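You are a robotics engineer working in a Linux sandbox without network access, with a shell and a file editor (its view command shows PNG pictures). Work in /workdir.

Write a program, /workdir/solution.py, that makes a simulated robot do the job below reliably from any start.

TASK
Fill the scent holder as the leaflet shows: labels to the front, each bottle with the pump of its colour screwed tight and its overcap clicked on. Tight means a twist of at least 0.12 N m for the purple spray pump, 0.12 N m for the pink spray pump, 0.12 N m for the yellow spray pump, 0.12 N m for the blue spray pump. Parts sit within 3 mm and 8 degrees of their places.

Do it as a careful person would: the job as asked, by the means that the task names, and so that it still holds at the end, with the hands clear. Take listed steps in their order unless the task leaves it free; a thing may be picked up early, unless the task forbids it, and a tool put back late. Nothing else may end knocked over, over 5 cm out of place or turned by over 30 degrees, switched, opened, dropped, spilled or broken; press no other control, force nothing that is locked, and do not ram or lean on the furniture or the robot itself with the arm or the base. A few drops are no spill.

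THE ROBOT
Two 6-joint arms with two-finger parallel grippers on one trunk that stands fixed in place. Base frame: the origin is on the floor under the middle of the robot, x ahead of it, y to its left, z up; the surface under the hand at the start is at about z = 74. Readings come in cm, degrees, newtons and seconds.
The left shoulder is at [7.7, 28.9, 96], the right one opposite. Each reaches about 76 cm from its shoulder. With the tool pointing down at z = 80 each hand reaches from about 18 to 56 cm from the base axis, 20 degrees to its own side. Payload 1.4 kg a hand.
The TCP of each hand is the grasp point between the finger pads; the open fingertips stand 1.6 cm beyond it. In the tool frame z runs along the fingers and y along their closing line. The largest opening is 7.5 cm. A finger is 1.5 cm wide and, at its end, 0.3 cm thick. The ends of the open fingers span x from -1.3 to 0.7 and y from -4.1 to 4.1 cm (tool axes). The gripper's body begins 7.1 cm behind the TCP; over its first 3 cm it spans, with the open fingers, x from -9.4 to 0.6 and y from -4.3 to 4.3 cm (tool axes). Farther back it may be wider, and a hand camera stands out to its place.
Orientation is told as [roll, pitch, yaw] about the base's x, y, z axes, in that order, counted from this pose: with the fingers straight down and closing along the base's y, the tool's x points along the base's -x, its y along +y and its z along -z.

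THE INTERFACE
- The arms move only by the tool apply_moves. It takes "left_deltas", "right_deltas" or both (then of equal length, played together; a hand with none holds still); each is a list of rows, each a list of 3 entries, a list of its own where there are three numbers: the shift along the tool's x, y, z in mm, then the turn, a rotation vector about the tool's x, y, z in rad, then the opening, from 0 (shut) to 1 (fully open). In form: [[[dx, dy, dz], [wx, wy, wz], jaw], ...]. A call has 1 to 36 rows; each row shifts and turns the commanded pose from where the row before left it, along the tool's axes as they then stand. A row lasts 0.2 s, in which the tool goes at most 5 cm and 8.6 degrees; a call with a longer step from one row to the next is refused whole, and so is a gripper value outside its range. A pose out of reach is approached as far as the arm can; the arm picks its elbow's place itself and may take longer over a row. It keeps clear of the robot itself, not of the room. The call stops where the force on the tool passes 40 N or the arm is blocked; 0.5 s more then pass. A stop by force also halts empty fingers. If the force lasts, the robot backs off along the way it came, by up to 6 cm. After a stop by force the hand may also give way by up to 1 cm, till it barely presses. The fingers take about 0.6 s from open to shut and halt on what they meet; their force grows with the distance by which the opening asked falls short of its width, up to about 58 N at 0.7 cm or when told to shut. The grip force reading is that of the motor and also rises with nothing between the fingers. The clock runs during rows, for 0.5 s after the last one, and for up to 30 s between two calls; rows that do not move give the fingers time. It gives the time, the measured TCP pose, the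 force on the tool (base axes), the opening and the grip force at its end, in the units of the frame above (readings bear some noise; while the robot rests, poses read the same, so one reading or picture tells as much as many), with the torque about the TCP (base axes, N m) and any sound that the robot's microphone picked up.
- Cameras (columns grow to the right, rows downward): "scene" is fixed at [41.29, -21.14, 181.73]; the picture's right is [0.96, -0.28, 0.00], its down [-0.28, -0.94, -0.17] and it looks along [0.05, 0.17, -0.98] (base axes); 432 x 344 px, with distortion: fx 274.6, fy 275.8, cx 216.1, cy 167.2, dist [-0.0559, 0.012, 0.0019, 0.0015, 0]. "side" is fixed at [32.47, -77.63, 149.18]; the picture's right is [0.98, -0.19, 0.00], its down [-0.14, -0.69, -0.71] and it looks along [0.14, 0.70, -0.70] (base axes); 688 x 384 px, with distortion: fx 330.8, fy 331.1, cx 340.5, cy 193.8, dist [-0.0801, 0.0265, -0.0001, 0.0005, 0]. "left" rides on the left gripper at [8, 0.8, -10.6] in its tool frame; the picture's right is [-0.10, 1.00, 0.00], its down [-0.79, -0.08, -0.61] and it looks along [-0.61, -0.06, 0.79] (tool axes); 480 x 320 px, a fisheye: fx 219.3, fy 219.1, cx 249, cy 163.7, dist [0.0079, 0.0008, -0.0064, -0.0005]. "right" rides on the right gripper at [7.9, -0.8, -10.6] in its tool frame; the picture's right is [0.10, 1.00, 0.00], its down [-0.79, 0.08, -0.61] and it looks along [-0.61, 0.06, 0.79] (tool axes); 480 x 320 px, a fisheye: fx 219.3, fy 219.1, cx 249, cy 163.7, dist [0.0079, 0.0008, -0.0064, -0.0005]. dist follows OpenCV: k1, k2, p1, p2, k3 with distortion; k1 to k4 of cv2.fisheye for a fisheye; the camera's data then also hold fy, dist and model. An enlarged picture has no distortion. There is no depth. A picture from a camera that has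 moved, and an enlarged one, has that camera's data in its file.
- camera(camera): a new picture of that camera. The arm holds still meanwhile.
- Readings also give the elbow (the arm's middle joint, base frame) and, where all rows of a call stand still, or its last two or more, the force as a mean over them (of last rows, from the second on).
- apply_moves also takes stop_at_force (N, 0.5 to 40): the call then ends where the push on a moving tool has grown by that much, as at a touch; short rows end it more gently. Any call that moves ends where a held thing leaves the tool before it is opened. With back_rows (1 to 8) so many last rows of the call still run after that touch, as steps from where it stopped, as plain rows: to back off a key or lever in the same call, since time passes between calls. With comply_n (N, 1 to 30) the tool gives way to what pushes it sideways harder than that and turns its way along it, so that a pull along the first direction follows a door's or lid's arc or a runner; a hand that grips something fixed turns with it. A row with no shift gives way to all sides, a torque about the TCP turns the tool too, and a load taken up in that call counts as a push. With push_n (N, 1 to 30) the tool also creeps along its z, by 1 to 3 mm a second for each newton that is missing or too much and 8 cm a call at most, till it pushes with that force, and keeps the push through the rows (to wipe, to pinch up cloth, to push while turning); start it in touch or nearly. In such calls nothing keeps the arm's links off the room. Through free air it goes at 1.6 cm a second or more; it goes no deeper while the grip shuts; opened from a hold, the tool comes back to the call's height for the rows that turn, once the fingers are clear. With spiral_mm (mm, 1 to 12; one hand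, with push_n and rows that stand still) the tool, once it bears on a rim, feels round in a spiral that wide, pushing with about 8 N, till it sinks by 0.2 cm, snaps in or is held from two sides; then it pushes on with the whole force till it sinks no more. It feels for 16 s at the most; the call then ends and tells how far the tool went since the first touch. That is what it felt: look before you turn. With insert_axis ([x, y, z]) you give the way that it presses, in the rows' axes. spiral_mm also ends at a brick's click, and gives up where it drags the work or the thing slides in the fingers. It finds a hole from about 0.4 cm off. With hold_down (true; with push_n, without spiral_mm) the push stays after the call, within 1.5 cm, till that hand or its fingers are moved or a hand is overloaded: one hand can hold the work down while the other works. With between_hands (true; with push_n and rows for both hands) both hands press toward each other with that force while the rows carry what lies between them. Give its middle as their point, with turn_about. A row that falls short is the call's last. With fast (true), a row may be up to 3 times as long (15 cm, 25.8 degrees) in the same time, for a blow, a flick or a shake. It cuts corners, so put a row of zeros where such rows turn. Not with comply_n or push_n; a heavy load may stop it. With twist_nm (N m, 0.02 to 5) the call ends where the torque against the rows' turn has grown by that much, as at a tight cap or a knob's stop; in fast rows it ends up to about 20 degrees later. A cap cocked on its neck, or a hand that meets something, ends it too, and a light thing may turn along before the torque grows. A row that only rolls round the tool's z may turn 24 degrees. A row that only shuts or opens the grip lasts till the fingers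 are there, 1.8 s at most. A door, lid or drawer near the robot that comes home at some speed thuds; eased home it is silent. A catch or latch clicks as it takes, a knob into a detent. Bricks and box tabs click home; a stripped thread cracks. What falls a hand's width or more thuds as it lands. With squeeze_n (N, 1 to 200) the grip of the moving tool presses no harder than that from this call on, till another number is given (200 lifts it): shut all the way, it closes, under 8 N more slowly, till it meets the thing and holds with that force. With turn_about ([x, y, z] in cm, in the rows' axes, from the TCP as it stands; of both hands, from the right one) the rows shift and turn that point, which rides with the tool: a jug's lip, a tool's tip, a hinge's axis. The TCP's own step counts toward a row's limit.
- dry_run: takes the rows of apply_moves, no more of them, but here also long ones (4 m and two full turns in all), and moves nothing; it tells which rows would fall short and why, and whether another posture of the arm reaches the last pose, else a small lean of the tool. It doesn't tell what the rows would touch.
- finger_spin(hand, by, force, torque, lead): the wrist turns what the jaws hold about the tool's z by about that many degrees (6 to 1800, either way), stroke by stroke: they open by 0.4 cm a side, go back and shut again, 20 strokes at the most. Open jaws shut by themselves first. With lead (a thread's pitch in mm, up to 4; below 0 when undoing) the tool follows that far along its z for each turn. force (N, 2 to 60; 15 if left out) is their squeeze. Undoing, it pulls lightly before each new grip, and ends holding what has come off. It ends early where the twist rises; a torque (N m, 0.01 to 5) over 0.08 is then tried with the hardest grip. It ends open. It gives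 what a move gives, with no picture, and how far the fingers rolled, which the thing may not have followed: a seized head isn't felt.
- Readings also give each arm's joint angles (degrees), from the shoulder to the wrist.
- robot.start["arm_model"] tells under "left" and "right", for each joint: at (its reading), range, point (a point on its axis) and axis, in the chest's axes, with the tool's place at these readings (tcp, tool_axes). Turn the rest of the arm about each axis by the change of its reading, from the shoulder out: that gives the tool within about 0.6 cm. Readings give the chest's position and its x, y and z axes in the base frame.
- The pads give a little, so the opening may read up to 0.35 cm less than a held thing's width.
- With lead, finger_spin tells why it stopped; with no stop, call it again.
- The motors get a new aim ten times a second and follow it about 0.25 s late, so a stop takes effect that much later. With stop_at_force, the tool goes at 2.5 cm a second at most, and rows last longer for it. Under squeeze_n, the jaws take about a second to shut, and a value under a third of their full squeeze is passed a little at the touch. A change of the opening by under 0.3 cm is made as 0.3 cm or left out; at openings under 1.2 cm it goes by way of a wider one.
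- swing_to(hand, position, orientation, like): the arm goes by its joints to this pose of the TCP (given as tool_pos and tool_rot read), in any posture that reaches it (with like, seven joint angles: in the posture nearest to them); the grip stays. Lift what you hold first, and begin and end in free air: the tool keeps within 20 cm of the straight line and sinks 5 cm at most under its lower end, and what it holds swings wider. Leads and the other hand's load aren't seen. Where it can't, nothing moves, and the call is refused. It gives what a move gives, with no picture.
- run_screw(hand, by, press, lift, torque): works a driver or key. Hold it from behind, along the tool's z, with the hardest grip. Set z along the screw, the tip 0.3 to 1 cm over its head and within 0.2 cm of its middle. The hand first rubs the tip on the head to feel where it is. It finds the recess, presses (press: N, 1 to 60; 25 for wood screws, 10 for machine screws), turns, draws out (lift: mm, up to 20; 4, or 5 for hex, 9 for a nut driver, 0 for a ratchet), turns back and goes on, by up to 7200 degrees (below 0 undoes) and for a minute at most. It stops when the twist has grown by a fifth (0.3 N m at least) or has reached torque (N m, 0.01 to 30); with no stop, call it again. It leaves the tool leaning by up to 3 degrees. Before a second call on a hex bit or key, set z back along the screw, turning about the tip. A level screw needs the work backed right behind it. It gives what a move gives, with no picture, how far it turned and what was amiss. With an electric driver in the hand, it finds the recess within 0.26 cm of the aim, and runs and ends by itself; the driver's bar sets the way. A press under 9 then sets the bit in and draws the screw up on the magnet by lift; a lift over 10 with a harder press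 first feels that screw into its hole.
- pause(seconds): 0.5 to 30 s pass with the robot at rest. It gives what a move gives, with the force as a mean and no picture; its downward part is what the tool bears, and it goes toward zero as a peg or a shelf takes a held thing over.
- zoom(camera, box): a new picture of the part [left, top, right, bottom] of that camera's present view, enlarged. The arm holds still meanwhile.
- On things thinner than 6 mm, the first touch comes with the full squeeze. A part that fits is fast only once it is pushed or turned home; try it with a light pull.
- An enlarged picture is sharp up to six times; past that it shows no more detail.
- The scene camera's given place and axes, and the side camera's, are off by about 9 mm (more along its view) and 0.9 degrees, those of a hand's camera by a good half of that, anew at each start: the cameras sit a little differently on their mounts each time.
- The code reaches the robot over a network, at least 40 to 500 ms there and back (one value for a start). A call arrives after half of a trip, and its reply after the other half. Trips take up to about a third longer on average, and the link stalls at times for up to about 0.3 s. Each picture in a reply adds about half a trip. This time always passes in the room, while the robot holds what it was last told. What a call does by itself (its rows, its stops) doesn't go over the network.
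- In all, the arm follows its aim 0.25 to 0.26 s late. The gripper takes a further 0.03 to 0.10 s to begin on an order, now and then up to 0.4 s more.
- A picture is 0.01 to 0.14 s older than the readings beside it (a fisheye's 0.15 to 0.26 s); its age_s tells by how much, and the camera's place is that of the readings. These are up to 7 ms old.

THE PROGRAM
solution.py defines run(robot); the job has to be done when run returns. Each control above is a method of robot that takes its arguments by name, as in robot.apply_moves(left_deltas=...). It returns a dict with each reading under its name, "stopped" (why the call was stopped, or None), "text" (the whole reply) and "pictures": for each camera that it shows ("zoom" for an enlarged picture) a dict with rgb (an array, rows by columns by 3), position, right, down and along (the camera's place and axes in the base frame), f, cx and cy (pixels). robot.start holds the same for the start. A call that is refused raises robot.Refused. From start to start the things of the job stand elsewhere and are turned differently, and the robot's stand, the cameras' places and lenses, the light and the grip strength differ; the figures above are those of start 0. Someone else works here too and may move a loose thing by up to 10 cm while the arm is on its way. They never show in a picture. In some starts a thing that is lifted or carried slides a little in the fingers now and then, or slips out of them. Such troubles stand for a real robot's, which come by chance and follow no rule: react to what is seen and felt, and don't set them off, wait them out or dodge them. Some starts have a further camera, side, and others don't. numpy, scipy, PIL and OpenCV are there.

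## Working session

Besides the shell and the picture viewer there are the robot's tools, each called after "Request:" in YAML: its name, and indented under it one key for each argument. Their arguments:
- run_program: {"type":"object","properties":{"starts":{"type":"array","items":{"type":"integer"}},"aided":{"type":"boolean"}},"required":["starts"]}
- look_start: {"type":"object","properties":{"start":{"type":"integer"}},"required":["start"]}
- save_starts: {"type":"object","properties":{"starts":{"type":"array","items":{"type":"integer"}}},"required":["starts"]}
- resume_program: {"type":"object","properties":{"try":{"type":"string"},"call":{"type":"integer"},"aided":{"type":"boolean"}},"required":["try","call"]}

Start 0 reads:
clock: 0.0
left_tool_pos: [31.34, 10.66, 96.44]
left_tool_rot: [-0.7, 0.3, -0.9]
left_wrist_force: [0.6, -0.1, -0.3]
left_ft_torque: [-0.01, 0.01, 0.01]
left_gripper_width: 7.5
left_grasp_force: 0.1
left_joint angles: [32.8, 18.2, 0.0, 87.0, 74.6, 89.2, 31.9]
left_elbow: [14.6, 24.5, 121.1]
right_tool_pos: [25.74, -47.07, 96.17]
right_tool_rot: [0.3, 1.0, -0.7]
right_wrist_force: [0.3, -0.3, 0.2]
right_ft_torque: [-0.04, 0.01, -0.01]
right_gripper_width: 7.5
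right_grasp_force: 0.0
right_joint angles: [-35.2, 6.3, 0.0, 102.2, 72.4, 90.3, -34.5]
right_elbow: [10.01, -32.81, 122.2]
chest position: [-0.01, -0.0, 96.0]
chest axes: [[1.0, -0.0002, 0.0], [0.0002, 1.0, 0.0], [0.0, 0.0, 1.0]]
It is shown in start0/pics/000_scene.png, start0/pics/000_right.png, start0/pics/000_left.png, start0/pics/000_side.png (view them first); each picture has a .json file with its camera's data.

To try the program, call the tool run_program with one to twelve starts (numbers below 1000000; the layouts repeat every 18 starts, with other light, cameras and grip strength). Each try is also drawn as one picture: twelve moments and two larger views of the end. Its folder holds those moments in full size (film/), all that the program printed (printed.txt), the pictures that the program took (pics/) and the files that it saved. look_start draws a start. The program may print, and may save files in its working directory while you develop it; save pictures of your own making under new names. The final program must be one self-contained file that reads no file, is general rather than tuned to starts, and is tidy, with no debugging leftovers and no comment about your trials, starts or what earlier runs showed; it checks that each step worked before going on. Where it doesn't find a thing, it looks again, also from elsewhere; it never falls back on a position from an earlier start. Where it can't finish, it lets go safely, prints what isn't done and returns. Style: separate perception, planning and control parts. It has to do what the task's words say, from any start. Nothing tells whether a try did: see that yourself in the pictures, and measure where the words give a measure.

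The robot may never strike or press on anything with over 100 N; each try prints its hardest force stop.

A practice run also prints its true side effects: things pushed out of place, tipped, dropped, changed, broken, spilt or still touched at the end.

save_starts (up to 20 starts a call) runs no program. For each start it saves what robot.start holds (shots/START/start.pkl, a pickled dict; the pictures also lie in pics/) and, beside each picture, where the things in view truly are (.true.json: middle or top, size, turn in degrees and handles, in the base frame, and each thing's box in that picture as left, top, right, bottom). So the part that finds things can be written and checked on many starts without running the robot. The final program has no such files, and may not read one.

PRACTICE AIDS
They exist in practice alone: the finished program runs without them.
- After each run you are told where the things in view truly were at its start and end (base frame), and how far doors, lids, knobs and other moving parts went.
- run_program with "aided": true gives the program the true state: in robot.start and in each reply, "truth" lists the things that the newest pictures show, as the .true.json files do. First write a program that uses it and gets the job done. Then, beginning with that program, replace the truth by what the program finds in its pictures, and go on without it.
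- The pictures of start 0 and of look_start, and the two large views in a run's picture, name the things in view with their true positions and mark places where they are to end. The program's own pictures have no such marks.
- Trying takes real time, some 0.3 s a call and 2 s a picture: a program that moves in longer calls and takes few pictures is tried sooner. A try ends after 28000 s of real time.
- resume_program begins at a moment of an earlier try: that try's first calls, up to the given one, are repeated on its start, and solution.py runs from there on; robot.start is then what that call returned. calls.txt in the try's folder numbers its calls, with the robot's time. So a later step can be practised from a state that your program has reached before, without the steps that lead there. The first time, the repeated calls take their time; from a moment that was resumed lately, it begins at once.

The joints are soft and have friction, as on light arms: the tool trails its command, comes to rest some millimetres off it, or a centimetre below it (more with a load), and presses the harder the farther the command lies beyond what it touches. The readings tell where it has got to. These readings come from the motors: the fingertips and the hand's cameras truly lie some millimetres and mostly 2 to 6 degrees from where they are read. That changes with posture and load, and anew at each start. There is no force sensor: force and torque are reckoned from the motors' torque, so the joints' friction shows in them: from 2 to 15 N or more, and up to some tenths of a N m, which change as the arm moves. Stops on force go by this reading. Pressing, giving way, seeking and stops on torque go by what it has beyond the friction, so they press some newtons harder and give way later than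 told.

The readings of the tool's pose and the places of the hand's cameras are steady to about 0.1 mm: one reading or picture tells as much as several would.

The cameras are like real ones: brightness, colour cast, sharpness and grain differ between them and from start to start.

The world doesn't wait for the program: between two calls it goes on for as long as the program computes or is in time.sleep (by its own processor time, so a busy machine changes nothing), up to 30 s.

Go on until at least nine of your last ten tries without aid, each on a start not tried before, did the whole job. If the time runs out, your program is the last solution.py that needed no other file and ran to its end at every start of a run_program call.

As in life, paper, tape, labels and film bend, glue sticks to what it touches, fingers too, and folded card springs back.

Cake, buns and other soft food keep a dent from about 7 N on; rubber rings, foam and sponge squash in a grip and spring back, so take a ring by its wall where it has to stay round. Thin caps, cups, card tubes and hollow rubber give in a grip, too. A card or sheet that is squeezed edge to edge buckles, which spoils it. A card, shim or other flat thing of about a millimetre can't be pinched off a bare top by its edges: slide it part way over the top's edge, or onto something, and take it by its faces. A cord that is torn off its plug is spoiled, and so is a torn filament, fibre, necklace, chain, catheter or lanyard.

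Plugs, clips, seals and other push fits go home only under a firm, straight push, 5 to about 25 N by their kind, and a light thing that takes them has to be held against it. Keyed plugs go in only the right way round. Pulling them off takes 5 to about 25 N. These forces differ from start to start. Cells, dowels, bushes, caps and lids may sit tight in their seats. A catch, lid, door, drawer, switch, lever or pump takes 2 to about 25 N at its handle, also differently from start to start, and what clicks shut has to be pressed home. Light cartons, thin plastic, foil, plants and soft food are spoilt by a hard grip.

```bash
cd /workdir; ls -laR . | head -50; cat start0/pics/*.json; nproc; free -g; python3 -V; pip list 2>/dev/null
```

```text
.:
total 16
drwxr-xr-x  4 agent agent 4096 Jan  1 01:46 .
drwxr-xr-x 22 root  root  4096 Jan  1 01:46 ..
drwxr-xr-x  2 agent agent 4096 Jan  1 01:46 pics
drwxr-xr-x  3 agent agent 4096 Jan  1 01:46 start0

./pics:
total 8
drwxr-xr-x 2 agent agent 4096 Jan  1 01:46 .
drwxr-xr-x 4 agent agent 4096 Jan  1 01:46 ..

./start0:
total 12
drwxr-xr-x 3 agent agent 4096 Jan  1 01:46 .
drwxr-xr-x 4 agent agent 4096 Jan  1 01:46 ..
drwxr-xr-x 2 agent agent 4096 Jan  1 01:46 pics

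./start0/pics:
total 1092
drwxr-xr-x 2 agent agent   4096 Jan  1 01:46 .
drwxr-xr-x 3 agent agent   4096 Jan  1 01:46 ..
-rw-r--r-- 1 agent agent    272 Jan  1  1970 000_left.json
-rw-r--r-- 1 agent agent 240118 Jan  1  1970 000_left.png
-rw-r--r-- 1 agent agent    273 Jan  1  1970 000_right.json
-rw-r--r-- 1 agent agent 223439 Jan  1  1970 000_right.png
-rw-r--r-- 1 agent agent    270 Jan  1  1970 000_scene.json
-rw-r--r-- 1 agent agent 212342 Jan  1  1970 000_scene.png
-rw-r--r-- 1 agent agent    276 Jan  1  1970 000_side.json
-rw-r--r-- 1 agent agent 410497 Jan  1  1970 000_side.png
{"position": [23.4, 11.71, 107.17], "right": [0.112, 0.9937, -0.0139], "down": [0.7891, -0.0805, 0.6089], "along": [0.6039, -0.0791, -0.793], "f": 219.3, "cx": 249.0, "cy": 163.7, "fy": 219.1, "dist": [0.0079, 0.0008, -0.0064, -0.0005], "model": "fisheye", "age_s": 0.215}{"position": [17.98, -47.79, 106.91], "right": [-0.0865, 0.9962, 0.0069], "down": [0.7987, 0.0652, 0.5982], "along": [0.5955, 0.0573, -0.8013], "f": 219.3, "cx": 249.0, "cy": 163.7, "fy": 219.1, "dist": [0.0079, 0.0008, -0.0064, -0.0005], "model": "fisheye", "age_s": 0.21}{"position": [41.29, -21.14, 181.73], "right": [0.959, -0.2833, 0.0], "down": [-0.279, -0.9446, -0.1731], "along": [0.049, 0.166, -0.9849], "f": 274.6, "cx": 216.1, "cy": 167.2, "fy": 275.8, "dist": [-0.0559, 0.012, 0.0019, 0.0015, 0], "model": "radial", "age_s": 0.085}{"position": [32.47, -77.63, 149.18], "right": [0.9809, -0.1947, 0.0], "down": [-0.1365, -0.6879, -0.7129], "along": [0.1388, 0.6992, -0.7013], "f": 330.8, "cx": 340.5, "cy": 193.8, "fy": 331.1, "dist": [-0.0801, 0.0265, -0.0001, 0.0005, 0], "model": "radial", "age_s": 0.062}2
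               total        used        free      shared  buff/cache   available
Mem:               3           0           3           0           0           3
Swap:              0           0           0
Python 3.13.15
```

View /workdir/start0/pics/000_scene.png

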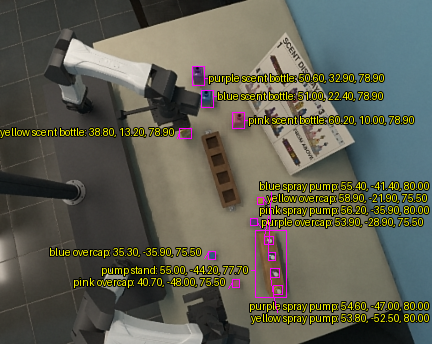

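View /workdir/start0/pics/000_right.png

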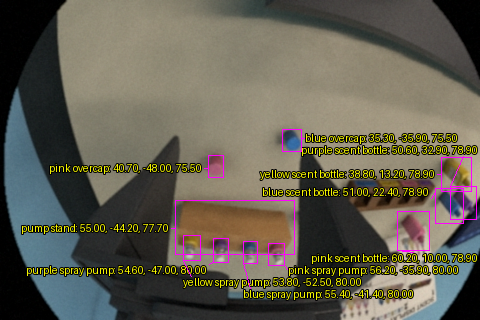

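View /workdir/start0/pics/000_left.png

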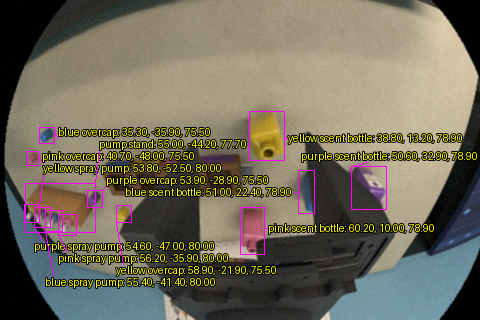

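View /workdir/start0/pics/000_side.png

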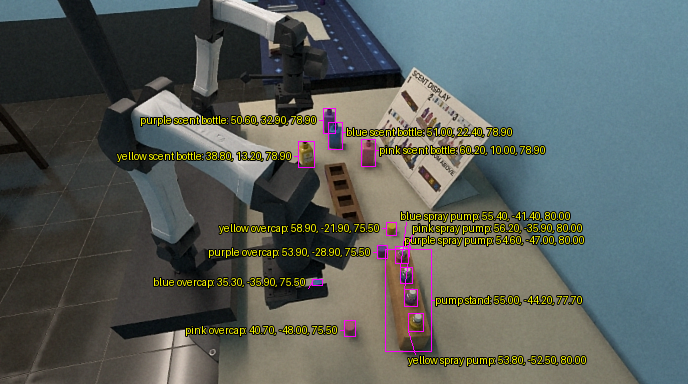

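Request:
save_starts:
  starts: [0,1,2,3,4,5,6,7,8,9,10,11,12,13,14,15,16,17]

```text
shots/0: start.pkl, pics/000_scene.true.json, pics/000_right.true.json, pics/000_left.true.json, pics/000_side.true.json
shots/1: start.pkl, pics/000_scene.true.json, pics/000_right.true.json, pics/000_left.true.json, pics/000_side.true.json
shots/2: start.pkl, pics/000_scene.true.json, pics/000_right.true.json, pics/000_left.true.json, pics/000_side.true.json
shots/3: start.pkl, pics/000_scene.true.json, pics/000_right.true.json, pics/000_left.true.json, pics/000_side.true.json
shots/4: start.pkl, pics/000_scene.true.json, pics/000_right.true.json, pics/000_left.true.json, pics/000_side.true.json
shots/5: start.pkl, pics/000_scene.true.json, pics/000_right.true.json, pics/000_left.true.json, pics/000_side.true.json
shots/6: start.pkl, pics/000_scene.true.json, pics/000_right.true.json, pics/000_left.true.json, pics/000_side.true.json
shots/7: start.pkl, pics/000_scene.true.json, pics/000_right.true.json, pics/000_left.true.json, pics/000_side.true.json
shots/8: start.pkl, pics/000_scene.true.json, pics/000_right.true.json, pics/000_left.true.json, pics/000_side.true.json
shots/9: start.pkl, pics/000_scene.true.json, pics/000_right.true.json, pics/000_left.true.json, pics/000_side.true.json
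shots/10: start.pkl, pics/000_scene.true.json, pics/000_right.true.json, pics/000_left.true.json, pics/000_side.true.json
shots/11: start.pkl, pics/000_scene.true.json, pics/000_right.true.json, pics/000_left.true.json, pics/000_side.true.json
shots/12: start.pkl, pics/000_scene.true.json, pics/000_right.true.json, pics/000_left.true.json, pics/000_side.true.json
shots/13: start.pkl, pics/000_scene.true.json, pics/000_right.true.json, pics/000_left.true.json, pics/000_side.true.json
shots/14: start.pkl, pics/000_scene.true.json, pics/000_right.true.json, pics/000_left.true.json, pics/000_side.true.json
shots/15: start.pkl, pics/000_scene.true.json, pics/000_right.true.json, pics/000_left.true.json, pics/000_side.true.json
shots/16: start.pkl, pics/000_scene.true.json, pics/000_right.true.json, pics/000_left.true.json, pics/000_side.true.json
shots/17: start.pkl, pics/000_scene.true.json, pics/000_right.true.json, pics/000_left.true.json, pics/000_side.true.json
```

```bash
cd /workdir; ls -R shots | head -40; python3 -c "
import numpy, scipy, cv2, PIL; print(numpy.__version__, scipy.__version__, cv2.__version__, PIL.__version__)
import pkgutil; print([m.name for m in pkgutil.iter_modules() if 'site-packages' in str(m.module_finder.path) or 'dist-packages' in str(m.module_finder.path)])"
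```

```text
shots:
0
1
10
11
12
13
14
15
16
17
2
3
4
5
6
7
8
9

shots/0:
pics
start.pkl

shots/0/pics:
000_left.json
000_left.png
000_left.true.json
000_right.json
000_right.png
000_right.true.json
000_scene.json
000_scene.png
000_scene.true.json
000_side.json
000_side.png
000_side.true.json

shots/1:
pics
2.3.5 1.16.1 4.12.0 12.3.0
['OpenGL', 'PIL', 'absl', 'etils', 'fsspec', 'glfw', 'importlib_resources', 'mujoco', 'numpy', 'scipy', 'typing_extensions', 'zipp']
```

```bash
cd /workdir; cat shots/0/pics/000_scene.true.json; echo; python3 -c "
import pickle, pprint
s=pickle.load(open('shots/0/start.pkl','rb'))
for k,v in s.items():
    if k=='pictures':
        for c,p in v.items(): print(c,{a:(b if a!='rgb' else b.shape) for a,b in p.items()})
    else: print(k, pprint.pformat(v,width=200))
"
```

```text
{"time_s": 0.0, "things": [{"name": "purple scent bottle", "centre": [50.6, 32.9, 78.9], "size": [4.2, 4.2, 9.8], "yaw": -104.0, "tilt": 0, "foot_top_z": [74.0, 83.8], "box": [192, 66, 204, 85]}, {"name": "pink scent bottle", "centre": [60.2, 10.0, 78.9], "size": [4.2, 4.2, 9.8], "yaw": 167.0, "tilt": 0, "foot_top_z": [74.0, 83.8], "box": [232, 112, 244, 128]}, {"name": "yellow scent bottle", "centre": [38.8, 13.2, 78.9], "size": [4.2, 4.2, 9.8], "yaw": 13.0, "tilt": 0, "foot_top_z": [74.0, 83.8], "box": [179, 128, 191, 138]}, {"name": "blue scent bottle", "centre": [51.0, 22.4, 78.9], "size": [4.2, 4.2, 9.8], "yaw": -112.0, "tilt": 0, "foot_top_z": [74.0, 83.8], "box": [201, 90, 213, 107]}, {"name": "purple spray pump", "centre": [54.6, -47.0, 80.0], "size": [2.7, 2.7, 10.8], "yaw": -98.0, "tilt": 0, "foot_top_z": [74.6, 85.4], "box": [270, 268, 279, 277]}, {"name": "purple overcap", "centre": [53.9, -28.9, 75.5], "size": [2.5, 2.5, 3.0], "yaw": -115.0, "tilt": 0, "foot_top_z":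 [74.0, 77.0], "box": [250, 218, 257, 225]}, {"name": "pink spray pump", "centre": [56.2, -35.9, 80.0], "size": [2.7, 2.7, 10.8], "yaw": -98.0, "tilt": 0, "foot_top_z": [74.6, 85.4], "box": [264, 236, 273, 244]}, {"name": "pink overcap", "centre": [40.7, -48.0, 75.5], "size": [2.5, 2.5, 3.0], "yaw": 159.0, "tilt": 0, "foot_top_z": [74.0, 77.0], "box": [232, 279, 239, 287]}, {"name": "yellow spray pump", "centre": [53.8, -52.5, 80.0], "size": [2.7, 2.7, 10.8], "yaw": -98.0, "tilt": 0, "foot_top_z": [74.6, 85.4], "box": [273, 285, 282, 294]}, {"name": "yellow overcap", "centre": [58.9, -21.9, 75.5], "size": [2.5, 2.5, 3.0], "yaw": 32.0, "tilt": 0, "foot_top_z": [74.0, 77.0], "box": [257, 197, 263, 204]}, {"name": "blue spray pump", "centre": [55.4, -41.4, 80.0], "size": [2.7, 2.7, 10.8], "yaw": -98.0, "tilt": 0, "foot_top_z": [74.6, 85.4], "box": [268, 252, 275, 260]}, {"name": "blue overcap", "centre": [35.3, -35.9, 75.5], "size": [2.5, 2.5, 3.0], "yaw": -120.0, "tilt": 0, "foot_top_z": [74.0, 77.0], "box": [208, 251, 215, 259]}, {"name": "pump stand", "centre": [55.0, -44.2, 77.7], "size": [22.0, 5.6, 7.4], "yaw": -98.0, "tilt": 0, "foot_top_z": [74.0, 81.4], "box": [255, 230, 286, 297]}]}
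stopped None
text ('clock: 0.0\n'
 'left_tool_pos: [31.34, 10.66, 96.44]\n'
 'left_tool_rot: [-0.7, 0.3, -0.9]\n'
 'left_wrist_force: [0.6, -0.1, -0.3]\n'
 'left_ft_torque: [-0.01, 0.01, 0.01]\n'
 'left_gripper_width: 7.5\n'
 'left_grasp_force: 0.1\n'
 'left_joint angles: [32.8, 18.2, 0.0, 87.0, 74.6, 89.2, 31.9]\n'
 'left_elbow: [14.6, 24.5, 121.1]\n'
 'right_tool_pos: [25.74, -47.07, 96.17]\n'
 'right_tool_rot: [0.3, 1.0, -0.7]\n'
 'right_wrist_force: [0.3, -0.3, 0.2]\n'
 'right_ft_torque: [-0.04, 0.01, -0.01]\n'
 'right_gripper_width: 7.5\n'
 'right_grasp_force: 0.0\n'
 'right_joint angles: [-35.2, 6.3, 0.0, 102.2, 72.4, 90.3, -34.5]\n'
 'right_elbow: [10.01, -32.81, 122.2]\n'
 'chest position: [-0.01, -0.0, 96.0]\n'
 'chest axes: [[1.0, -0.0002, 0.0], [0.0002, 1.0, 0.0], [0.0, 0.0, 1.0]]')
clock 0.0
left_tool_pos [31.34, 10.66, 96.44]
left_tool_rot [-0.7, 0.3, -0.9]
left_wrist_force [0.6, -0.1, -0.3]
left_ft_torque [-0.01, 0.01, 0.01]
left_gripper_width 7.5
left_grasp_force 0.1
left_joint angles [32.8, 18.2, 0.0, 87.0, 74.6, 89.2, 31.9]
left_elbow [14.6, 24.5, 121.1]
right_tool_pos [25.74, -47.07, 96.17]
right_tool_rot [0.3, 1.0, -0.7]
right_wrist_force [0.3, -0.3, 0.2]
right_ft_torque [-0.04, 0.01, -0.01]
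right_gripper_width 7.5
right_grasp_force 0.0
right_joint angles [-35.2, 6.3, 0.0, 102.2, 72.4, 90.3, -34.5]
right_elbow [10.01, -32.81, 122.2]
chest position [-0.01, -0.0, 96.0]
chest axes [[1.0, -0.0002, 0.0], [0.0002, 1.0, 0.0], [0.0, 0.0, 1.0]]
scene {'position': array([ 41.29, -21.14, 181.73]), 'right': array([ 0.959 , -0.2833,  0.    ]), 'down': array([-0.279 , -0.9446, -0.1731]), 'along': array([ 0.049 ,  0.166 , -0.9849]), 'f': 274.6, 'cx': 216.1, 'cy': 167.2, 'fy': 275.8, 'dist': array([-0.0559,  0.012 ,  0.0019,  0.0015,  0.    ]), 'model': 'radial', 'age_s': 0.085, 'rgb': (344, 432, 3)}
right {'position': array([ 17.98, -47.79, 106.91]), 'right': array([-0.0865,  0.9962,  0.0069]), 'down': array([0.7987, 0.0652, 0.5982]), 'along': array([ 0.5955,  0.0573, -0.8013]), 'f': 219.3, 'cx': 249.0, 'cy': 163.7, 'fy': 219.1, 'dist': array([ 0.0079,  0.0008, -0.0064, -0.0005]), 'model': 'fisheye', 'age_s': 0.21, 'rgb': (320, 480, 3)}
left {'position': array([ 23.4 ,  11.71, 107.17]), 'right': array([ 0.112 ,  0.9937, -0.0139]), 'down': array([ 0.7891, -0.0805,  0.6089]), 'along': array([ 0.6039, -0.0791, -0.793 ]), 'f': 219.3, 'cx': 249.0, 'cy': 163.7, 'fy': 219.1, 'dist': array([ 0.0079,  0.0008, -0.0064, -0.0005]), 'model': 'fisheye', 'age_s': 0.215, 'rgb': (320, 480, 3)}
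side {'position': array([ 32.47, -77.63, 149.18]), 'right': array([ 0.9809, -0.1947,  0.    ]), 'down': array([-0.1365, -0.6879, -0.7129]), 'along': array([ 0.1388,  0.6992, -0.7013]), 'f': 330.8, 'cx': 340.5, 'cy': 193.8, 'fy': 331.1, 'dist': array([-0.0801,  0.0265, -0.0001,  0.0005,  0.    ]), 'model': 'radial', 'age_s': 0.062, 'rgb': (384, 688, 3)}
arm_model {'left': {'at': [32.77, 18.16, 0.0, 87.04, 74.65, 89.22, 31.91],
          'axis': [[0.0, 0.0, -1.0], [0.5412, 0.8409, 0.0], [0.0, 0.0, 0.0], [0.5412, 0.8409, 0.0], [0.5412, 0.8409, 0.0], [0.8409, -0.5412, 0.0026], [0.0051, 0.0129, 0.9999]],
          'point': [[6.0, 30.0, -4.09], [7.68, 28.92, 0.0], [7.68, 28.92, 0.0], [14.6, 24.46, 25.08], [35.8, 10.81, 24.45], [39.14, 8.67, 17.06], [35.8, 10.76, 13.52]],
          'range': [[-148.0, 173.0], [-88.0, 118.0], [0.0, 0.0], [2.0, 175.0], [-88.0, 88.0], [2.0, 178.0], [-118.0, 118.0]],
          'slides': [False, False, False, False, False, False, False],
          'tcp': [31.34, 10.66, 0.44],
          'tool_axes': [[-0.9999, 0.015, 0.005], [0.015, 0.9998, -0.0129], [-0.0051, -0.0129, -0.9999]]},
 'right': {'at': [-35.16, 6.34, 0.0, 102.25, 72.45, 90.29, -34.49],
           'axis': [[0.0, 0.0, 1.0], [0.5759, 0.8175, 0.0], [0.0, 0.0, 0.0], [0.5759, 0.8175, 0.0], [0.5759, 0.8175, 0.0], [-0.8174, 0.5758, 0.018], [-0.0176, 0.0062, -0.9998]],
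           'point': [[6.0, -30.0, -4.09], [7.64, -31.15, 0.0], [7.64, -31.15, 0.0], [10.02, -32.83, 26.24], [30.57, -47.3, 24.12], [33.68, -49.5, 16.65], [30.39, -47.21, 13.19]],
           'range': [[-148.0, 173.0], [-88.0, 118.0], [0.0, 0.0], [2.0, 175.0], [-88.0, 88.0], [2.0, 178.0], [-118.0, 118.0]],
           'slides': [False, False, False, False, False, False, False],
           'tcp': [25.76, -47.07, 0.17],
           'tool_axes': [[-0.9998, 0.0118, 0.0177], [0.0119, 0.9999, 0.006], [-0.0176, 0.0062, -0.9998]]}}
```

Request:
look_start:
  start: 1

```text
clock: 0.0
left_tool_pos: [32.07, 9.87, 96.32]
left_tool_rot: [0.4, -0.4, -0.5]
left_wrist_force: [0.0, 0.4, -1.6]
left_ft_torque: [-0.02, 0.0, 0.01]
left_gripper_width: 7.5
left_grasp_force: 0.1
left_joint angles: [33.8, 20.6, 0.0, 84.0, 75.3, 90.6, 33.2]
left_elbow: [15.42, 23.72, 120.69]
right_tool_pos: [24.92, -48.25, 96.16]
right_tool_rot: [0.2, 0.4, -0.7]
right_wrist_force: [-0.1, 0.6, 0.1]
right_ft_torque: [-0.01, 0.04, -0.01]
right_gripper_width: 7.5
right_grasp_force: 0.2
right_joint angles: [-38.1, 5.9, 0.0, 102.6, 71.9, 90.1, -37.3]
right_elbow: [9.69, -32.89, 122.3]
chest position: [0.0, -0.02, 96.0]
chest axes: [[1.0, -0.0002, 0.0], [0.0002, 1.0, 0.0], [0.0, 0.0, 1.0]]
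pictures: runs/002_start1/pics/000_scene.png, runs/002_start1/pics/000_right.png, runs/002_start1/pics/000_left.png, runs/002_start1/pics/000_side.png
```

```bash
cd /workdir; mkdir -p dev; cat > dev/mont.py <<'E'
import sys, cv2, numpy as np
def mont(files, cols, scale=1.0, out='/workdir/dev/m.png', label=True):
    ims=[]
    for f in files:
        im = cv2.imread(f) if isinstance(f,str) else f
        if scale!=1: im=cv2.resize(im,None,fx=scale,fy=scale,interpolation=cv2.INTER_CUBIC if scale>1 else cv2.INTER_AREA)
        im=im.copy()
        if label and isinstance(f,str): cv2.putText(im,'/'.join(f.split('/')[-3:]).replace('/pics',''),(3,12),0,0.4,(0,255,255),1)
        ims.append(im)
    h=max(i.shape[0] for i in ims); w=max(i.shape[1] for i in ims)
    rows=(len(ims)+cols-1)//cols
    M=np.zeros((rows*h,cols*w,3),np.uint8)
    for k,i in enumerate(ims):
        M[(k//cols)*h:(k//cols)*h+i.shape[0],(k%cols)*w:(k%cols)*w+i.shape[1]]=i
    cv2.imwrite(out,M)
if __name__=='__main__':
    mont(sys.argv[3:],int(sys.argv[1]),float(sys.argv[2]))
E
python3 dev/mont.py 4 1 $(for i in $(seq 0 11); do echo shots/$i/pics/000_scene.png; done)
python3 - <<'E'
import json,pickle
for i in range(18):
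    T={}
    for c in ['scene','side','left','right']:
        for t in json.load(open(f'/workdir/shots/{i}/pics/000_{c}.true.json'))['things']: T[t['name']]=t
    s=pickle.load(open(f'/workdir/shots/{i}/start.pkl','rb'))
    print(i, s['left_tool_pos'], s['right_tool_pos'], s['pictures']['scene']['position'], s['pictures']['scene']['f'],s['pictures']['scene']['rgb'].shape, s['pictures']['left']['f'], s['chest position'])
    for k in ['bottle','pump','overcap','stand']:
        print('   ',k,[ (n.split()[0][:2],t['centre'],t['yaw']) for n,t in sorted(T.items()) if n.endswith(k)], set(tuple(t['size']) for n,t in T.items() if n.endswith(k)))
    print([n for n in T if not any(n.endswith(k) for k in ['bottle','pump','overcap','stand'])])
E
```

```text
0 [31.34, 10.66, 96.44] [25.74, -47.07, 96.17] [ 41.29 -21.14 181.73] 274.6 (344, 432, 3) 219.3 [-0.01, -0.0, 96.0]
    bottle [('bl', [51.0, 22.4, 78.9], -112.0), ('pi', [60.2, 10.0, 78.9], 167.0), ('pu', [50.6, 32.9, 78.9], -104.0), ('ye', [38.8, 13.2, 78.9], 13.0)] {(4.2, 4.2, 9.8)}
    pump [('bl', [55.4, -41.4, 80.0], -98.0), ('pi', [56.2, -35.9, 80.0], -98.0), ('pu', [54.6, -47.0, 80.0], -98.0), ('ye', [53.8, -52.5, 80.0], -98.0)] {(2.7, 2.7, 10.8)}
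    overcap [('bl', [35.3, -35.9, 75.5], -120.0), ('pi', [40.7, -48.0, 75.5], 159.0), ('pu', [53.9, -28.9, 75.5], -115.0), ('ye', [58.9, -21.9, 75.5], 32.0)] {(2.5, 2.5, 3.0)}
    stand [('pu', [55.0, -44.2, 77.7], -98.0)] {(22.0, 5.6, 7.4)}
[]
1 [32.07, 9.87, 96.32] [24.92, -48.25, 96.16] [ 21.87 -30.38 176.87] 303.7 (344, 432, 3) 219.3 [0.0, -0.02, 96.0]
    bottle [('bl', [47.2, 16.7, 78.9], -72.0), ('pi', [40.2, 13.3, 78.9], -84.0), ('pu', [66.8, 29.3, 78.9], -93.0), ('ye', [40.2, 26.4, 78.9], -107.0)] {(4.2, 4.2, 9.8)}
    pump [('bl', [55.6, -37.2, 80.0], -71.0), ('pi', [53.8, -31.9, 80.0], -71.0), ('pu', [57.4, -42.5, 80.0], -71.0), ('ye', [59.2, -47.8, 80.0], -71.0)] {(2.7, 2.7, 10.8)}
    overcap [('bl', [41.7, -44.2, 75.5], -90.0), ('pi', [34.2, -41.7, 75.5], -66.0), ('pu', [39.3, -38.2, 75.5], -68.0), ('ye', [43.5, -31.0, 75.5], 150.0)] {(2.5, 2.5, 3.0)}
    stand [('pu', [56.5, -39.8, 77.7], -71.0)] {(22.0, 5.6, 7.4)}
[]
2 [29.97, 14.48, 96.25] [27.41, -44.94, 98.94] [ 24.96 -29.29 175.18] 313.4 (344, 432, 3) 219.3 [-0.0, -0.01, 96.02]
    bottle [('bl', [45.7, 22.7, 78.9], -97.0), ('pi', [35.0, 25.5, 78.9], 174.0), ('pu', [60.9, 31.0, 78.9], -6.0), ('ye', [52.6, 33.4, 78.9], -40.0)] {(4.2, 4.2, 9.8)}
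    pump [('bl', [58.0, -25.5, 80.0], -88.0), ('pi', [57.7, -19.9, 80.0], -88.0), ('pu', [58.2, -31.1, 80.0], -88.0), ('ye', [58.4, -36.7, 80.0], -88.0)] {(2.7, 2.7, 10.8)}
    overcap [('bl', [36.1, -26.7, 75.5], -83.0), ('pi', [34.6, -35.1, 75.5], -59.0), ('pu', [40.6, -26.6, 75.5], -113.0), ('ye', [37.5, -15.2, 75.5], -104.0)] {(2.5, 2.5, 3.0)}
    stand [('pu', [58.1, -28.3, 77.7], -88.0)] {(22.0, 5.6, 7.4)}
[]
3 [31.1, 11.4, 96.36] [26.03, -46.05, 96.15] [ 29.31 -38.18 174.35] 312.0 (344, 432, 3) 219.3 [0.01, -0.02, 96.0]
    bottle [('bl', [60.6, 21.0, 78.9], -12.0), ('pi', [44.6, 19.3, 78.9], -133.0), ('pu', [57.9, 32.4, 78.9], -32.0), ('ye', [35.3, 15.0, 78.9], -148.0)] {(4.2, 4.2, 9.8)}
    pump [('bl', [56.1, -36.5, 80.0], -85.0), ('pi', [55.6, -30.9, 80.0], -85.0), ('pu', [56.5, -42.1, 80.0], -85.0), ('ye', [57.0, -47.6, 80.0], -85.0)] {(2.7, 2.7, 10.8)}
    overcap [('bl', [42.9, -34.5, 75.5], -8.0), ('pi', [37.6, -42.7, 75.5], -94.0), ('pu', [38.5, -36.3, 75.5], -83.0), ('ye', [38.4, -16.0, 75.5], 101.0)] {(2.5, 2.5, 3.0)}
    stand [('pu', [56.3, -39.3, 77.7], -85.0)] {(22.0, 5.6, 7.4)}
[]
4 [29.45, 15.64, 101.41] [26.14, -46.4, 96.06] [ 30.57 -27.34 177.76] 267.3 (344, 432, 3) 219.3 [0.02, 0.01, 96.02]
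    bottle [('bl', [49.6, 20.9, 78.9], -133.0), ('pi', [38.5, 21.3, 78.9], -119.0), ('pu', [61.7, 31.0, 78.9], -95.0), ('ye', [43.0, 29.0, 78.9], -120.0)] {(4.2, 4.2, 9.8)}
    pump [('bl', [54.4, -32.3, 80.0], -78.0), ('pi', [53.3, -26.8, 80.0], -78.0), ('pu', [55.6, -37.8, 80.0], -78.0), ('ye', [56.7, -43.3, 80.0], -78.0)] {(2.7, 2.7, 10.8)}
    overcap [('bl', [32.8, -32.9, 75.5], 121.0), ('pi', [32.9, -44.6, 75.5], -79.0), ('pu', [38.8, -33.7, 75.5], -99.0), ('ye', [37.9, -26.7, 75.5], -127.0)] {(2.5, 2.5, 3.0)}
    stand [('pu', [55.0, -35.1, 77.7], -78.0)] {(22.0, 5.6, 7.4)}
[]
5 [34.95, 18.68, 96.35] [26.49, -45.83, 100.07] [ 57.93  -7.53 184.88] 342.4 (344, 432, 3) 219.3 [-0.0, 0.0, 96.0]
    bottle [('bl', [48.0, 25.0, 78.9], -151.0), ('pi', [39.7, 20.8, 78.9], -90.0), ('pu', [58.0, 30.3, 78.9], -61.0), ('ye', [37.3, 36.1, 78.9], -55.0)] {(4.2, 4.2, 9.8)}
    pump [('bl', [56.0, -34.2, 80.0], -63.0), ('pi', [53.5, -29.2, 80.0], -63.0), ('pu', [58.5, -39.2, 80.0], -63.0), ('ye', [61.0, -44.2, 80.0], -63.0)] {(2.7, 2.7, 10.8)}
    overcap [('bl', [35.7, -29.0, 75.5], -109.0), ('pi', [34.7, -38.2, 75.5], -119.0), ('pu', [37.8, -20.1, 75.5], -83.0), ('ye', [51.5, -19.6, 75.5], -51.0)] {(2.5, 2.5, 3.0)}
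    stand [('pu', [57.3, -36.7, 77.7], -63.0)] {(22.0, 5.6, 7.4)}
[]
6 [30.3, 13.87, 96.32] [25.47, -47.6, 102.48] [ 57.36   5.04 184.88] 333.9 (344, 432, 3) 219.3 [0.01, 0.01, 95.98]
    bottle [('bl', [57.1, 17.4, 78.9], -87.0), ('pi', [57.8, 7.2, 78.9], -90.0), ('pu', [53.6, 33.5, 78.9], -49.0), ('ye', [45.7, 17.9, 78.9], -179.0)] {(4.2, 4.2, 9.8)}
    pump [('bl', [53.9, -36.1, 80.0], -90.0), ('pi', [53.8, -30.5, 80.0], -90.0), ('pu', [53.9, -41.7, 80.0], -90.0), ('ye', [53.9, -47.3, 80.0], -90.0)] {(2.7, 2.7, 10.8)}
    overcap [('bl', [36.4, -31.8, 75.5], -82.0), ('pi', [35.0, -39.9, 75.5], -116.0), ('pu', [41.2, -24.7, 75.5], -74.0), ('ye', [43.1, -29.6, 75.5], -119.0)] {(2.5, 2.5, 3.0)}
    stand [('pu', [53.9, -38.9, 77.7], -90.0)] {(22.0, 5.6, 7.4)}
[]
7 [26.22, 46.26, 99.46] [26.06, -46.12, 96.16] [  7.7    4.83 179.62] 297.7 (344, 432, 3) 219.3 [-0.01, -0.01, 96.01]
    bottle [('bl', [51.7, 21.2, 78.9], 110.0), ('pi', [33.8, 14.1, 78.9], 148.0), ('pu', [62.0, 29.2, 78.9], -67.0), ('ye', [51.4, 29.1, 78.9], -20.0)] {(4.2, 4.2, 9.8)}
    pump [('bl', [53.4, -30.5, 80.0], -97.0), ('pi', [54.1, -24.9, 80.0], -97.0), ('pu', [52.8, -36.0, 80.0], -97.0), ('ye', [52.1, -41.6, 80.0], -97.0)] {(2.7, 2.7, 10.8)}
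    overcap [('bl', [43.4, -41.7, 75.5], -103.0), ('pi', [38.9, -35.9, 75.5], -63.0), ('pu', [33.9, -17.8, 75.5], -65.0), ('ye', [38.3, -23.9, 75.5], -83.0)] {(2.5, 2.5, 3.0)}
    stand [('pu', [53.1, -33.3, 77.7], -97.0)] {(22.0, 5.6, 7.4)}
[]
8 [30.3, 13.48, 96.44] [26.93, -45.08, 96.02] [ 24.48  -6.49 176.96] 352.6 (344, 432, 3) 219.3 [0.0, -0.01, 96.0]
    bottle [('bl', [60.5, 16.3, 78.9], 102.0), ('pi', [50.8, 30.3, 78.9], 113.0), ('pu', [70.0, 25.6, 78.9], -102.0), ('ye', [33.6, 27.3, 78.9], -45.0)] {(4.2, 4.2, 9.8)}
    pump [('bl', [55.5, -28.3, 80.0], -104.0), ('pi', [56.9, -22.9, 80.0], -104.0), ('pu', [54.2, -33.7, 80.0], -104.0), ('ye', [52.8, -39.2, 80.0], -104.0)] {(2.7, 2.7, 10.8)}
    overcap [('bl', [39.4, -31.1, 75.5], -5.0), ('pi', [33.5, -32.5, 75.5], -102.0), ('pu', [37.0, -23.3, 75.5], -125.0), ('ye', [42.2, -6.7, 75.5], -52.0)] {(2.5, 2.5, 3.0)}
    stand [('pu', [54.8, -31.0, 77.7], -104.0)] {(22.0, 5.6, 7.4)}
[]
9 [30.09, 14.14, 101.91] [27.69, -43.86, 95.95] [ -2.08  16.9  210.45] 436.5 (344, 432, 3) 219.3 [0.01, -0.01, 96.0]
    bottle [('bl', [48.8, 29.7, 78.9], 17.0), ('pi', [57.4, 17.8, 78.9], -133.0), ('pu', [65.6, 39.1, 78.9], -52.0), ('ye', [45.2, 37.0, 78.9], 56.0)] {(4.2, 4.2, 9.8)}
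    pump [('bl', [60.3, -27.1, 80.0], -53.0), ('pi', [56.9, -22.6, 80.0], -53.0), ('pu', [63.7, -31.5, 80.0], -53.0), ('ye', [67.2, -36.0, 80.0], -53.0)] {(2.7, 2.7, 10.8)}
    overcap [('bl', [47.7, -22.8, 75.5], -85.0), ('pi', [47.4, -37.9, 75.5], 115.0), ('pu', [38.8, -13.5, 75.5], -74.0), ('ye', [41.1, -21.1, 75.5], 146.0)] {(2.5, 2.5, 3.0)}
    stand [('pu', [62.0, -29.3, 77.7], -53.0)] {(22.0, 5.6, 7.4)}
[]
10 [23.08, 49.56, 99.34] [28.73, -42.46, 96.22] [ 12.73 -12.52 180.02] 309.4 (344, 432, 3) 219.3 [-0.01, 0.01, 96.01]
    bottle [('bl', [66.5, 29.1, 78.9], 95.0), ('pi', [42.2, 26.6, 78.9], -133.0), ('pu', [55.6, 43.1, 78.9], -80.0), ('ye', [45.4, 33.7, 78.9], -91.0)] {(4.2, 4.2, 9.8)}
    pump [('bl', [57.0, -22.7, 80.0], -82.0), ('pi', [56.2, -17.2, 80.0], -82.0), ('pu', [57.9, -28.3, 80.0], -82.0), ('ye', [58.7, -33.8, 80.0], -82.0)] {(2.7, 2.7, 10.8)}
    overcap [('bl', [48.8, -25.9, 75.5], -55.0), ('pi', [32.8, -34.2, 75.5], -78.0), ('pu', [35.3, -26.2, 75.5], -72.0), ('ye', [41.2, -9.4, 75.5], -72.0)] {(2.5, 2.5, 3.0)}
    stand [('pu', [57.5, -25.5, 77.7], -82.0)] {(22.0, 5.6, 7.4)}
[]
11 [31.03, 11.59, 99.95] [24.68, -48.37, 99.54] [ 12.66 -29.99 211.31] 439.0 (344, 432, 3) 219.3 [-0.01, -0.01, 96.0]
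    bottle [('bl', [52.4, 17.1, 78.9], -83.0), ('pi', [58.5, 9.6, 78.9], -101.0), ('pu', [57.5, 30.6, 78.9], -103.0), ('ye', [42.6, 24.9, 78.9], -42.0)] {(4.2, 4.2, 9.8)}
    pump [('bl', [57.2, -37.9, 80.0], -107.0), ('pi', [58.8, -32.5, 80.0], -107.0), ('pu', [55.6, -43.2, 80.0], -107.0), ('ye', [54.0, -48.6, 80.0], -107.0)] {(2.7, 2.7, 10.8)}
    overcap [('bl', [38.8, -37.0, 75.5], 61.0), ('pi', [31.4, -43.1, 75.5], -109.0), ('pu', [32.8, -26.3, 75.5], -98.0), ('ye', [45.2, -34.9, 75.5], -76.0)] {(2.5, 2.5, 3.0)}
    stand [('pu', [56.4, -40.5, 77.7], -107.0)] {(22.0, 5.6, 7.4)}
[]
12 [34.1, 19.96, 96.37] [27.66, -44.18, 96.09] [ 54.26  23.74 216.84] 356.9 (344, 432, 3) 219.3 [0.0, -0.01, 96.01]
    bottle [('bl', [55.1, 21.0, 78.9], -77.0), ('pi', [38.0, 24.7, 78.9], -50.0), ('pu', [58.4, 41.5, 78.9], -31.0), ('ye', [47.1, 32.6, 78.9], -93.0)] {(4.2, 4.2, 9.8)}
    pump [('bl', [59.6, -29.0, 80.0], -81.0), ('pi', [58.7, -23.5, 80.0], -81.0), ('pu', [60.5, -34.5, 80.0], -81.0), ('ye', [61.4, -40.0, 80.0], -81.0)] {(2.7, 2.7, 10.8)}
    overcap [('bl', [40.4, -35.8, 75.5], -78.0), ('pi', [46.3, -27.5, 75.5], -105.0), ('pu', [40.5, -20.5, 75.5], 22.0), ('ye', [52.5, -14.9, 75.5], -100.0)] {(2.5, 2.5, 3.0)}
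    stand [('pu', [60.1, -31.8, 77.7], -81.0)] {(22.0, 5.6, 7.4)}
[]
13 [32.35, 8.58, 96.37] [24.87, -47.72, 96.08] [ 70.16 -18.5  178.62] 334.7 (344, 432, 3) 219.3 [0.01, -0.0, 96.01]
    bottle [('bl', [45.9, 16.0, 78.9], -73.0), ('pi', [37.4, 11.0, 78.9], -71.0), ('pu', [58.0, 30.5, 78.9], 61.0), ('ye', [35.6, 26.2, 78.9], 161.0)] {(4.2, 4.2, 9.8)}
    pump [('bl', [55.1, -41.3, 80.0], -99.0), ('pi', [56.0, -35.7, 80.0], -99.0), ('pu', [54.2, -46.8, 80.0], -99.0), ('ye', [53.4, -52.3, 80.0], -99.0)] {(2.7, 2.7, 10.8)}
    overcap [('bl', [34.9, -43.8, 75.5], -92.0), ('pi', [39.8, -48.3, 75.5], 84.0), ('pu', [32.8, -34.4, 75.5], -94.0), ('ye', [50.9, -25.9, 75.5], -111.0)] {(2.5, 2.5, 3.0)}
    stand [('pu', [54.7, -44.0, 77.7], -99.0)] {(22.0, 5.6, 7.4)}
[]
14 [33.74, 20.45, 96.3] [29.3, -41.76, 99.85] [ -0.86  10.84 210.4 ] 439.0 (344, 432, 3) 219.3 [-0.0, 0.01, 96.0]
    bottle [('bl', [48.3, 39.3, 78.9], -127.0), ('pi', [37.7, 24.5, 78.9], -4.0), ('pu', [70.0, 31.2, 78.9], -53.0), ('ye', [57.6, 44.3, 78.9], -101.0)] {(4.2, 4.2, 9.8)}
    pump [('bl', [58.0, -19.8, 80.0], -123.0), ('pi', [61.0, -15.0, 80.0], -123.0), ('pu', [54.9, -24.5, 80.0], -123.0), ('ye', [51.9, -29.2, 80.0], -123.0)] {(2.7, 2.7, 10.8)}
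    overcap [('bl', [31.8, -17.7, 75.5], -54.0), ('pi', [32.2, -30.5, 75.5], -77.0), ('pu', [44.6, -18.4, 75.5], -70.0), ('ye', [40.0, -8.3, 75.5], 116.0)] {(2.5, 2.5, 3.0)}
    stand [('pu', [56.4, -22.1, 77.7], -123.0)] {(22.0, 5.6, 7.4)}
[]
15 [32.3, 9.25, 96.3] [35.08, -24.0, 96.33] [ 11.31 -32.08 211.51] 439.0 (344, 432, 3) 219.3 [-0.01, 0.02, 96.01]
    bottle [('bl', [56.7, 0.9, 78.9], -112.0), ('pi', [35.5, 1.5, 78.9], 80.0), ('pu', [55.1, 22.8, 78.9], -52.0), ('ye', [42.5, 20.7, 78.9], -93.0)] {(4.2, 4.2, 9.8)}
    pump [('bl', [57.7, -36.3, 80.0], -114.0), ('pi', [60.0, -31.2, 80.0], -114.0), ('pu', [55.5, -41.4, 80.0], -114.0), ('ye', [53.2, -46.5, 80.0], -114.0)] {(2.7, 2.7, 10.8)}
    overcap [('bl', [39.9, -44.0, 75.5], 146.0), ('pi', [53.8, -53.5, 75.5], -63.0), ('pu', [34.6, -41.1, 75.5], -66.0), ('ye', [38.9, -29.5, 75.5], -87.0)] {(2.5, 2.5, 3.0)}
    stand [('pu', [56.6, -38.8, 77.7], -114.0)] {(22.0, 5.6, 7.4)}
[]
16 [35.7, 23.89, 96.32] [28.0, -43.64, 100.47] [ 55.72 -13.18 183.39] 314.9 (344, 432, 3) 219.3 [-0.01, -0.01, 95.98]
    bottle [('bl', [51.6, 32.3, 78.9], -169.0), ('pi', [33.4, 29.9, 78.9], -123.0), ('pu', [65.2, 30.7, 78.9], -62.0), ('ye', [50.9, 41.1, 78.9], -71.0)] {(4.2, 4.2, 9.8)}
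    pump [('bl', [57.9, -30.1, 80.0], -115.0), ('pi', [60.3, -25.0, 80.0], -115.0), ('pu', [55.5, -35.1, 80.0], -115.0), ('ye', [53.2, -40.2, 80.0], -115.0)] {(2.7, 2.7, 10.8)}
    overcap [('bl', [41.1, -24.3, 75.5], -85.0), ('pi', [35.0, -33.1, 75.5], -96.0), ('pu', [40.7, -14.9, 75.5], -99.0), ('ye', [55.9, -8.6, 75.5], -65.0)] {(2.5, 2.5, 3.0)}
    stand [('pu', [56.7, -32.6, 77.7], -115.0)] {(22.0, 5.6, 7.4)}
[]
17 [31.87, 10.52, 96.39] [22.95, -49.26, 96.19] [ 28.65 -31.28 175.99] 326.8 (344, 432, 3) 219.3 [0.01, 0.0, 96.0]
    bottle [('bl', [46.1, 11.5, 78.9], -103.0), ('pi', [34.6, 15.0, 78.9], -109.0), ('pu', [58.3, 25.6, 78.9], -98.0), ('ye', [40.2, 25.8, 78.9], -33.0)] {(4.2, 4.2, 9.8)}
    pump [('bl', [56.2, -40.3, 80.0], -92.0), ('pi', [56.4, -34.7, 80.0], -92.0), ('pu', [56.0, -45.9, 80.0], -92.0), ('ye', [55.8, -51.5, 80.0], -92.0)] {(2.7, 2.7, 10.8)}
    overcap [('bl', [32.0, -39.9, 75.5], -84.0), ('pi', [40.4, -42.1, 75.5], 76.0), ('pu', [39.4, -31.7, 75.5], -93.0), ('ye', [49.8, -37.3, 75.5], -93.0)] {(2.5, 2.5, 3.0)}
    stand [('pu', [56.1, -43.1, 77.7], -92.0)] {(22.0, 5.6, 7.4)}
[]
```

View /workdir/dev/m.png

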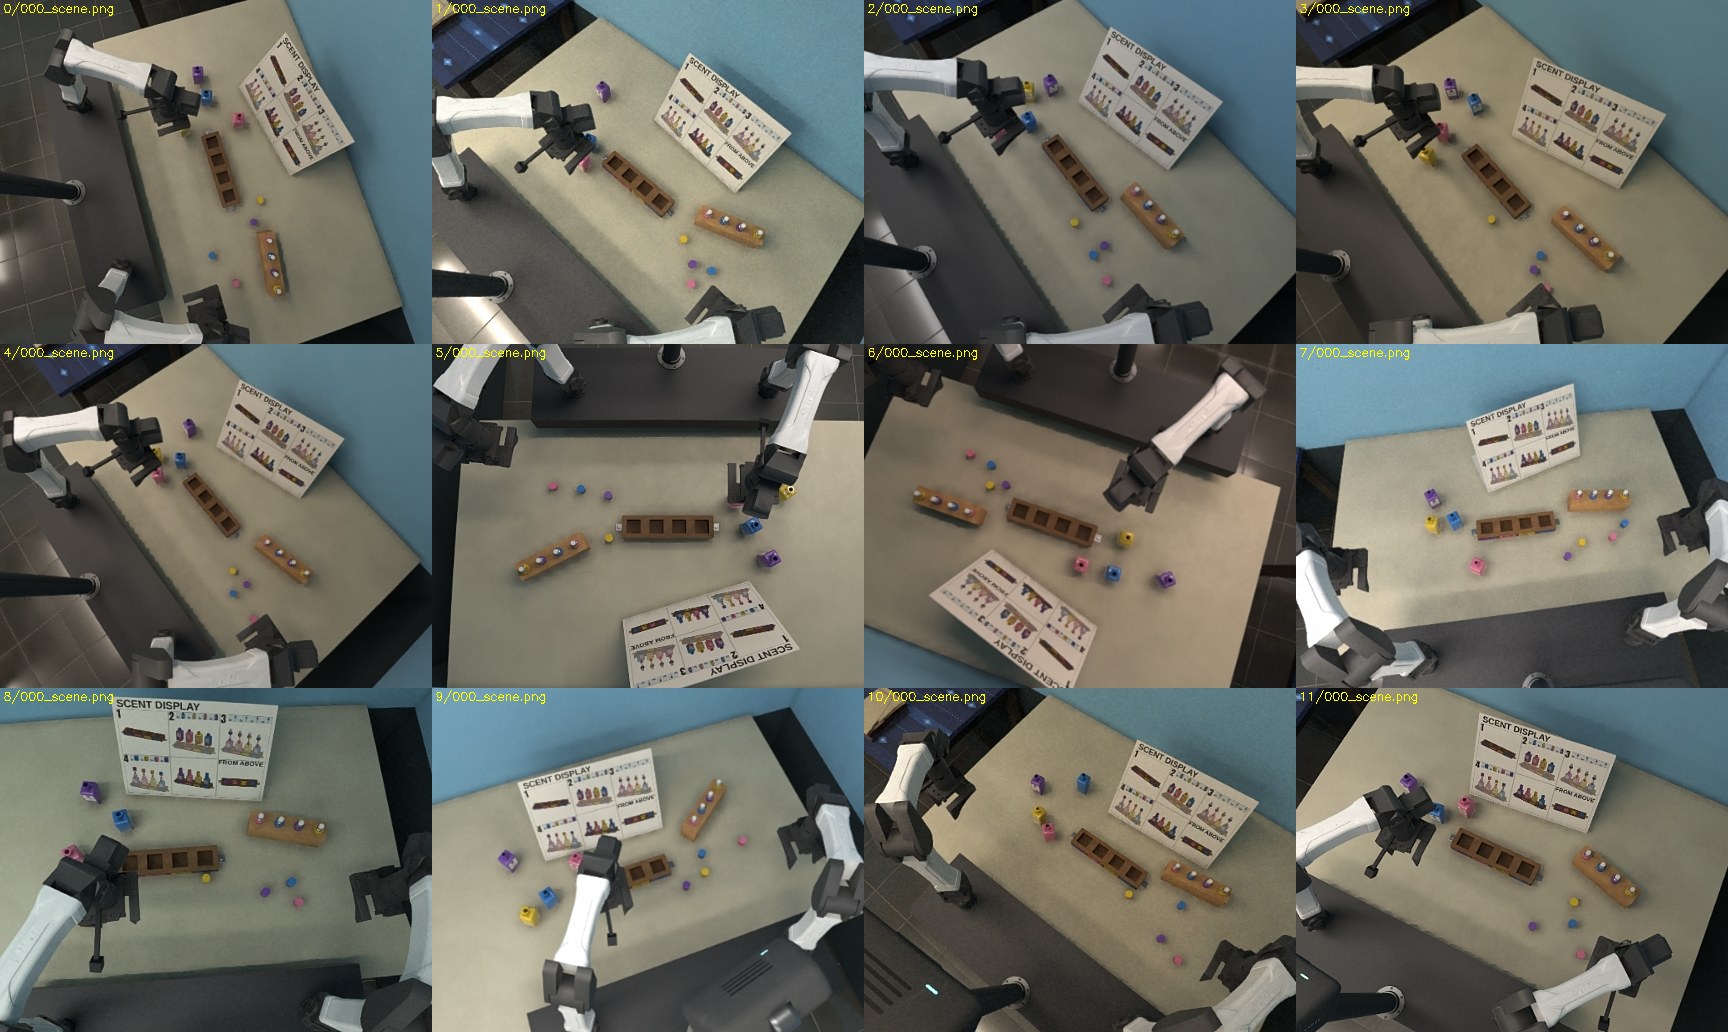

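```bash
cd /workdir; cat > solution.py <<'E'
import numpy as np, pickle
def proj(p,P):
    d=np.array(P,float)-p['position']
    x,y,z=d@p['right'],d@p['down'],d@p['along']
    return p['cx']+p['f']*x/z, p['cy']+p['f']*y/z
def run(robot):
    s=robot.start
    print(s.keys())
    for t in s.get('truth',[]): print(t)
    out={}
    def z(cam,box):
        r=robot.zoom(camera=cam,box=[int(b) for b in box])
        p=r['pictures']['zoom']
        print(cam,box,r['text'],{a:(b if a!='rgb' else b.shape) for a,b in p.items()})
    z('scene',[105,0,285,120])
    z('scene',[105,0,195,60])
    z('scene',[105,55,195,115])
    z('scene',[160,0,250,60])
    z('scene',[160,55,250,115])
    z('scene',[215,0,290,60])
    z('scene',[215,55,290,115])
    z('scene',[110,140,240,200])
    z('scene',[240,110,340,170])
    z('scene',[250,180,322,230])
    z('scene',[70,85,142,150])
    z('side',[0,0,688,384])
    z('left',[100,50,380,250])
    z('right',[100,50,380,250])
E
```

```text
(no output)
```

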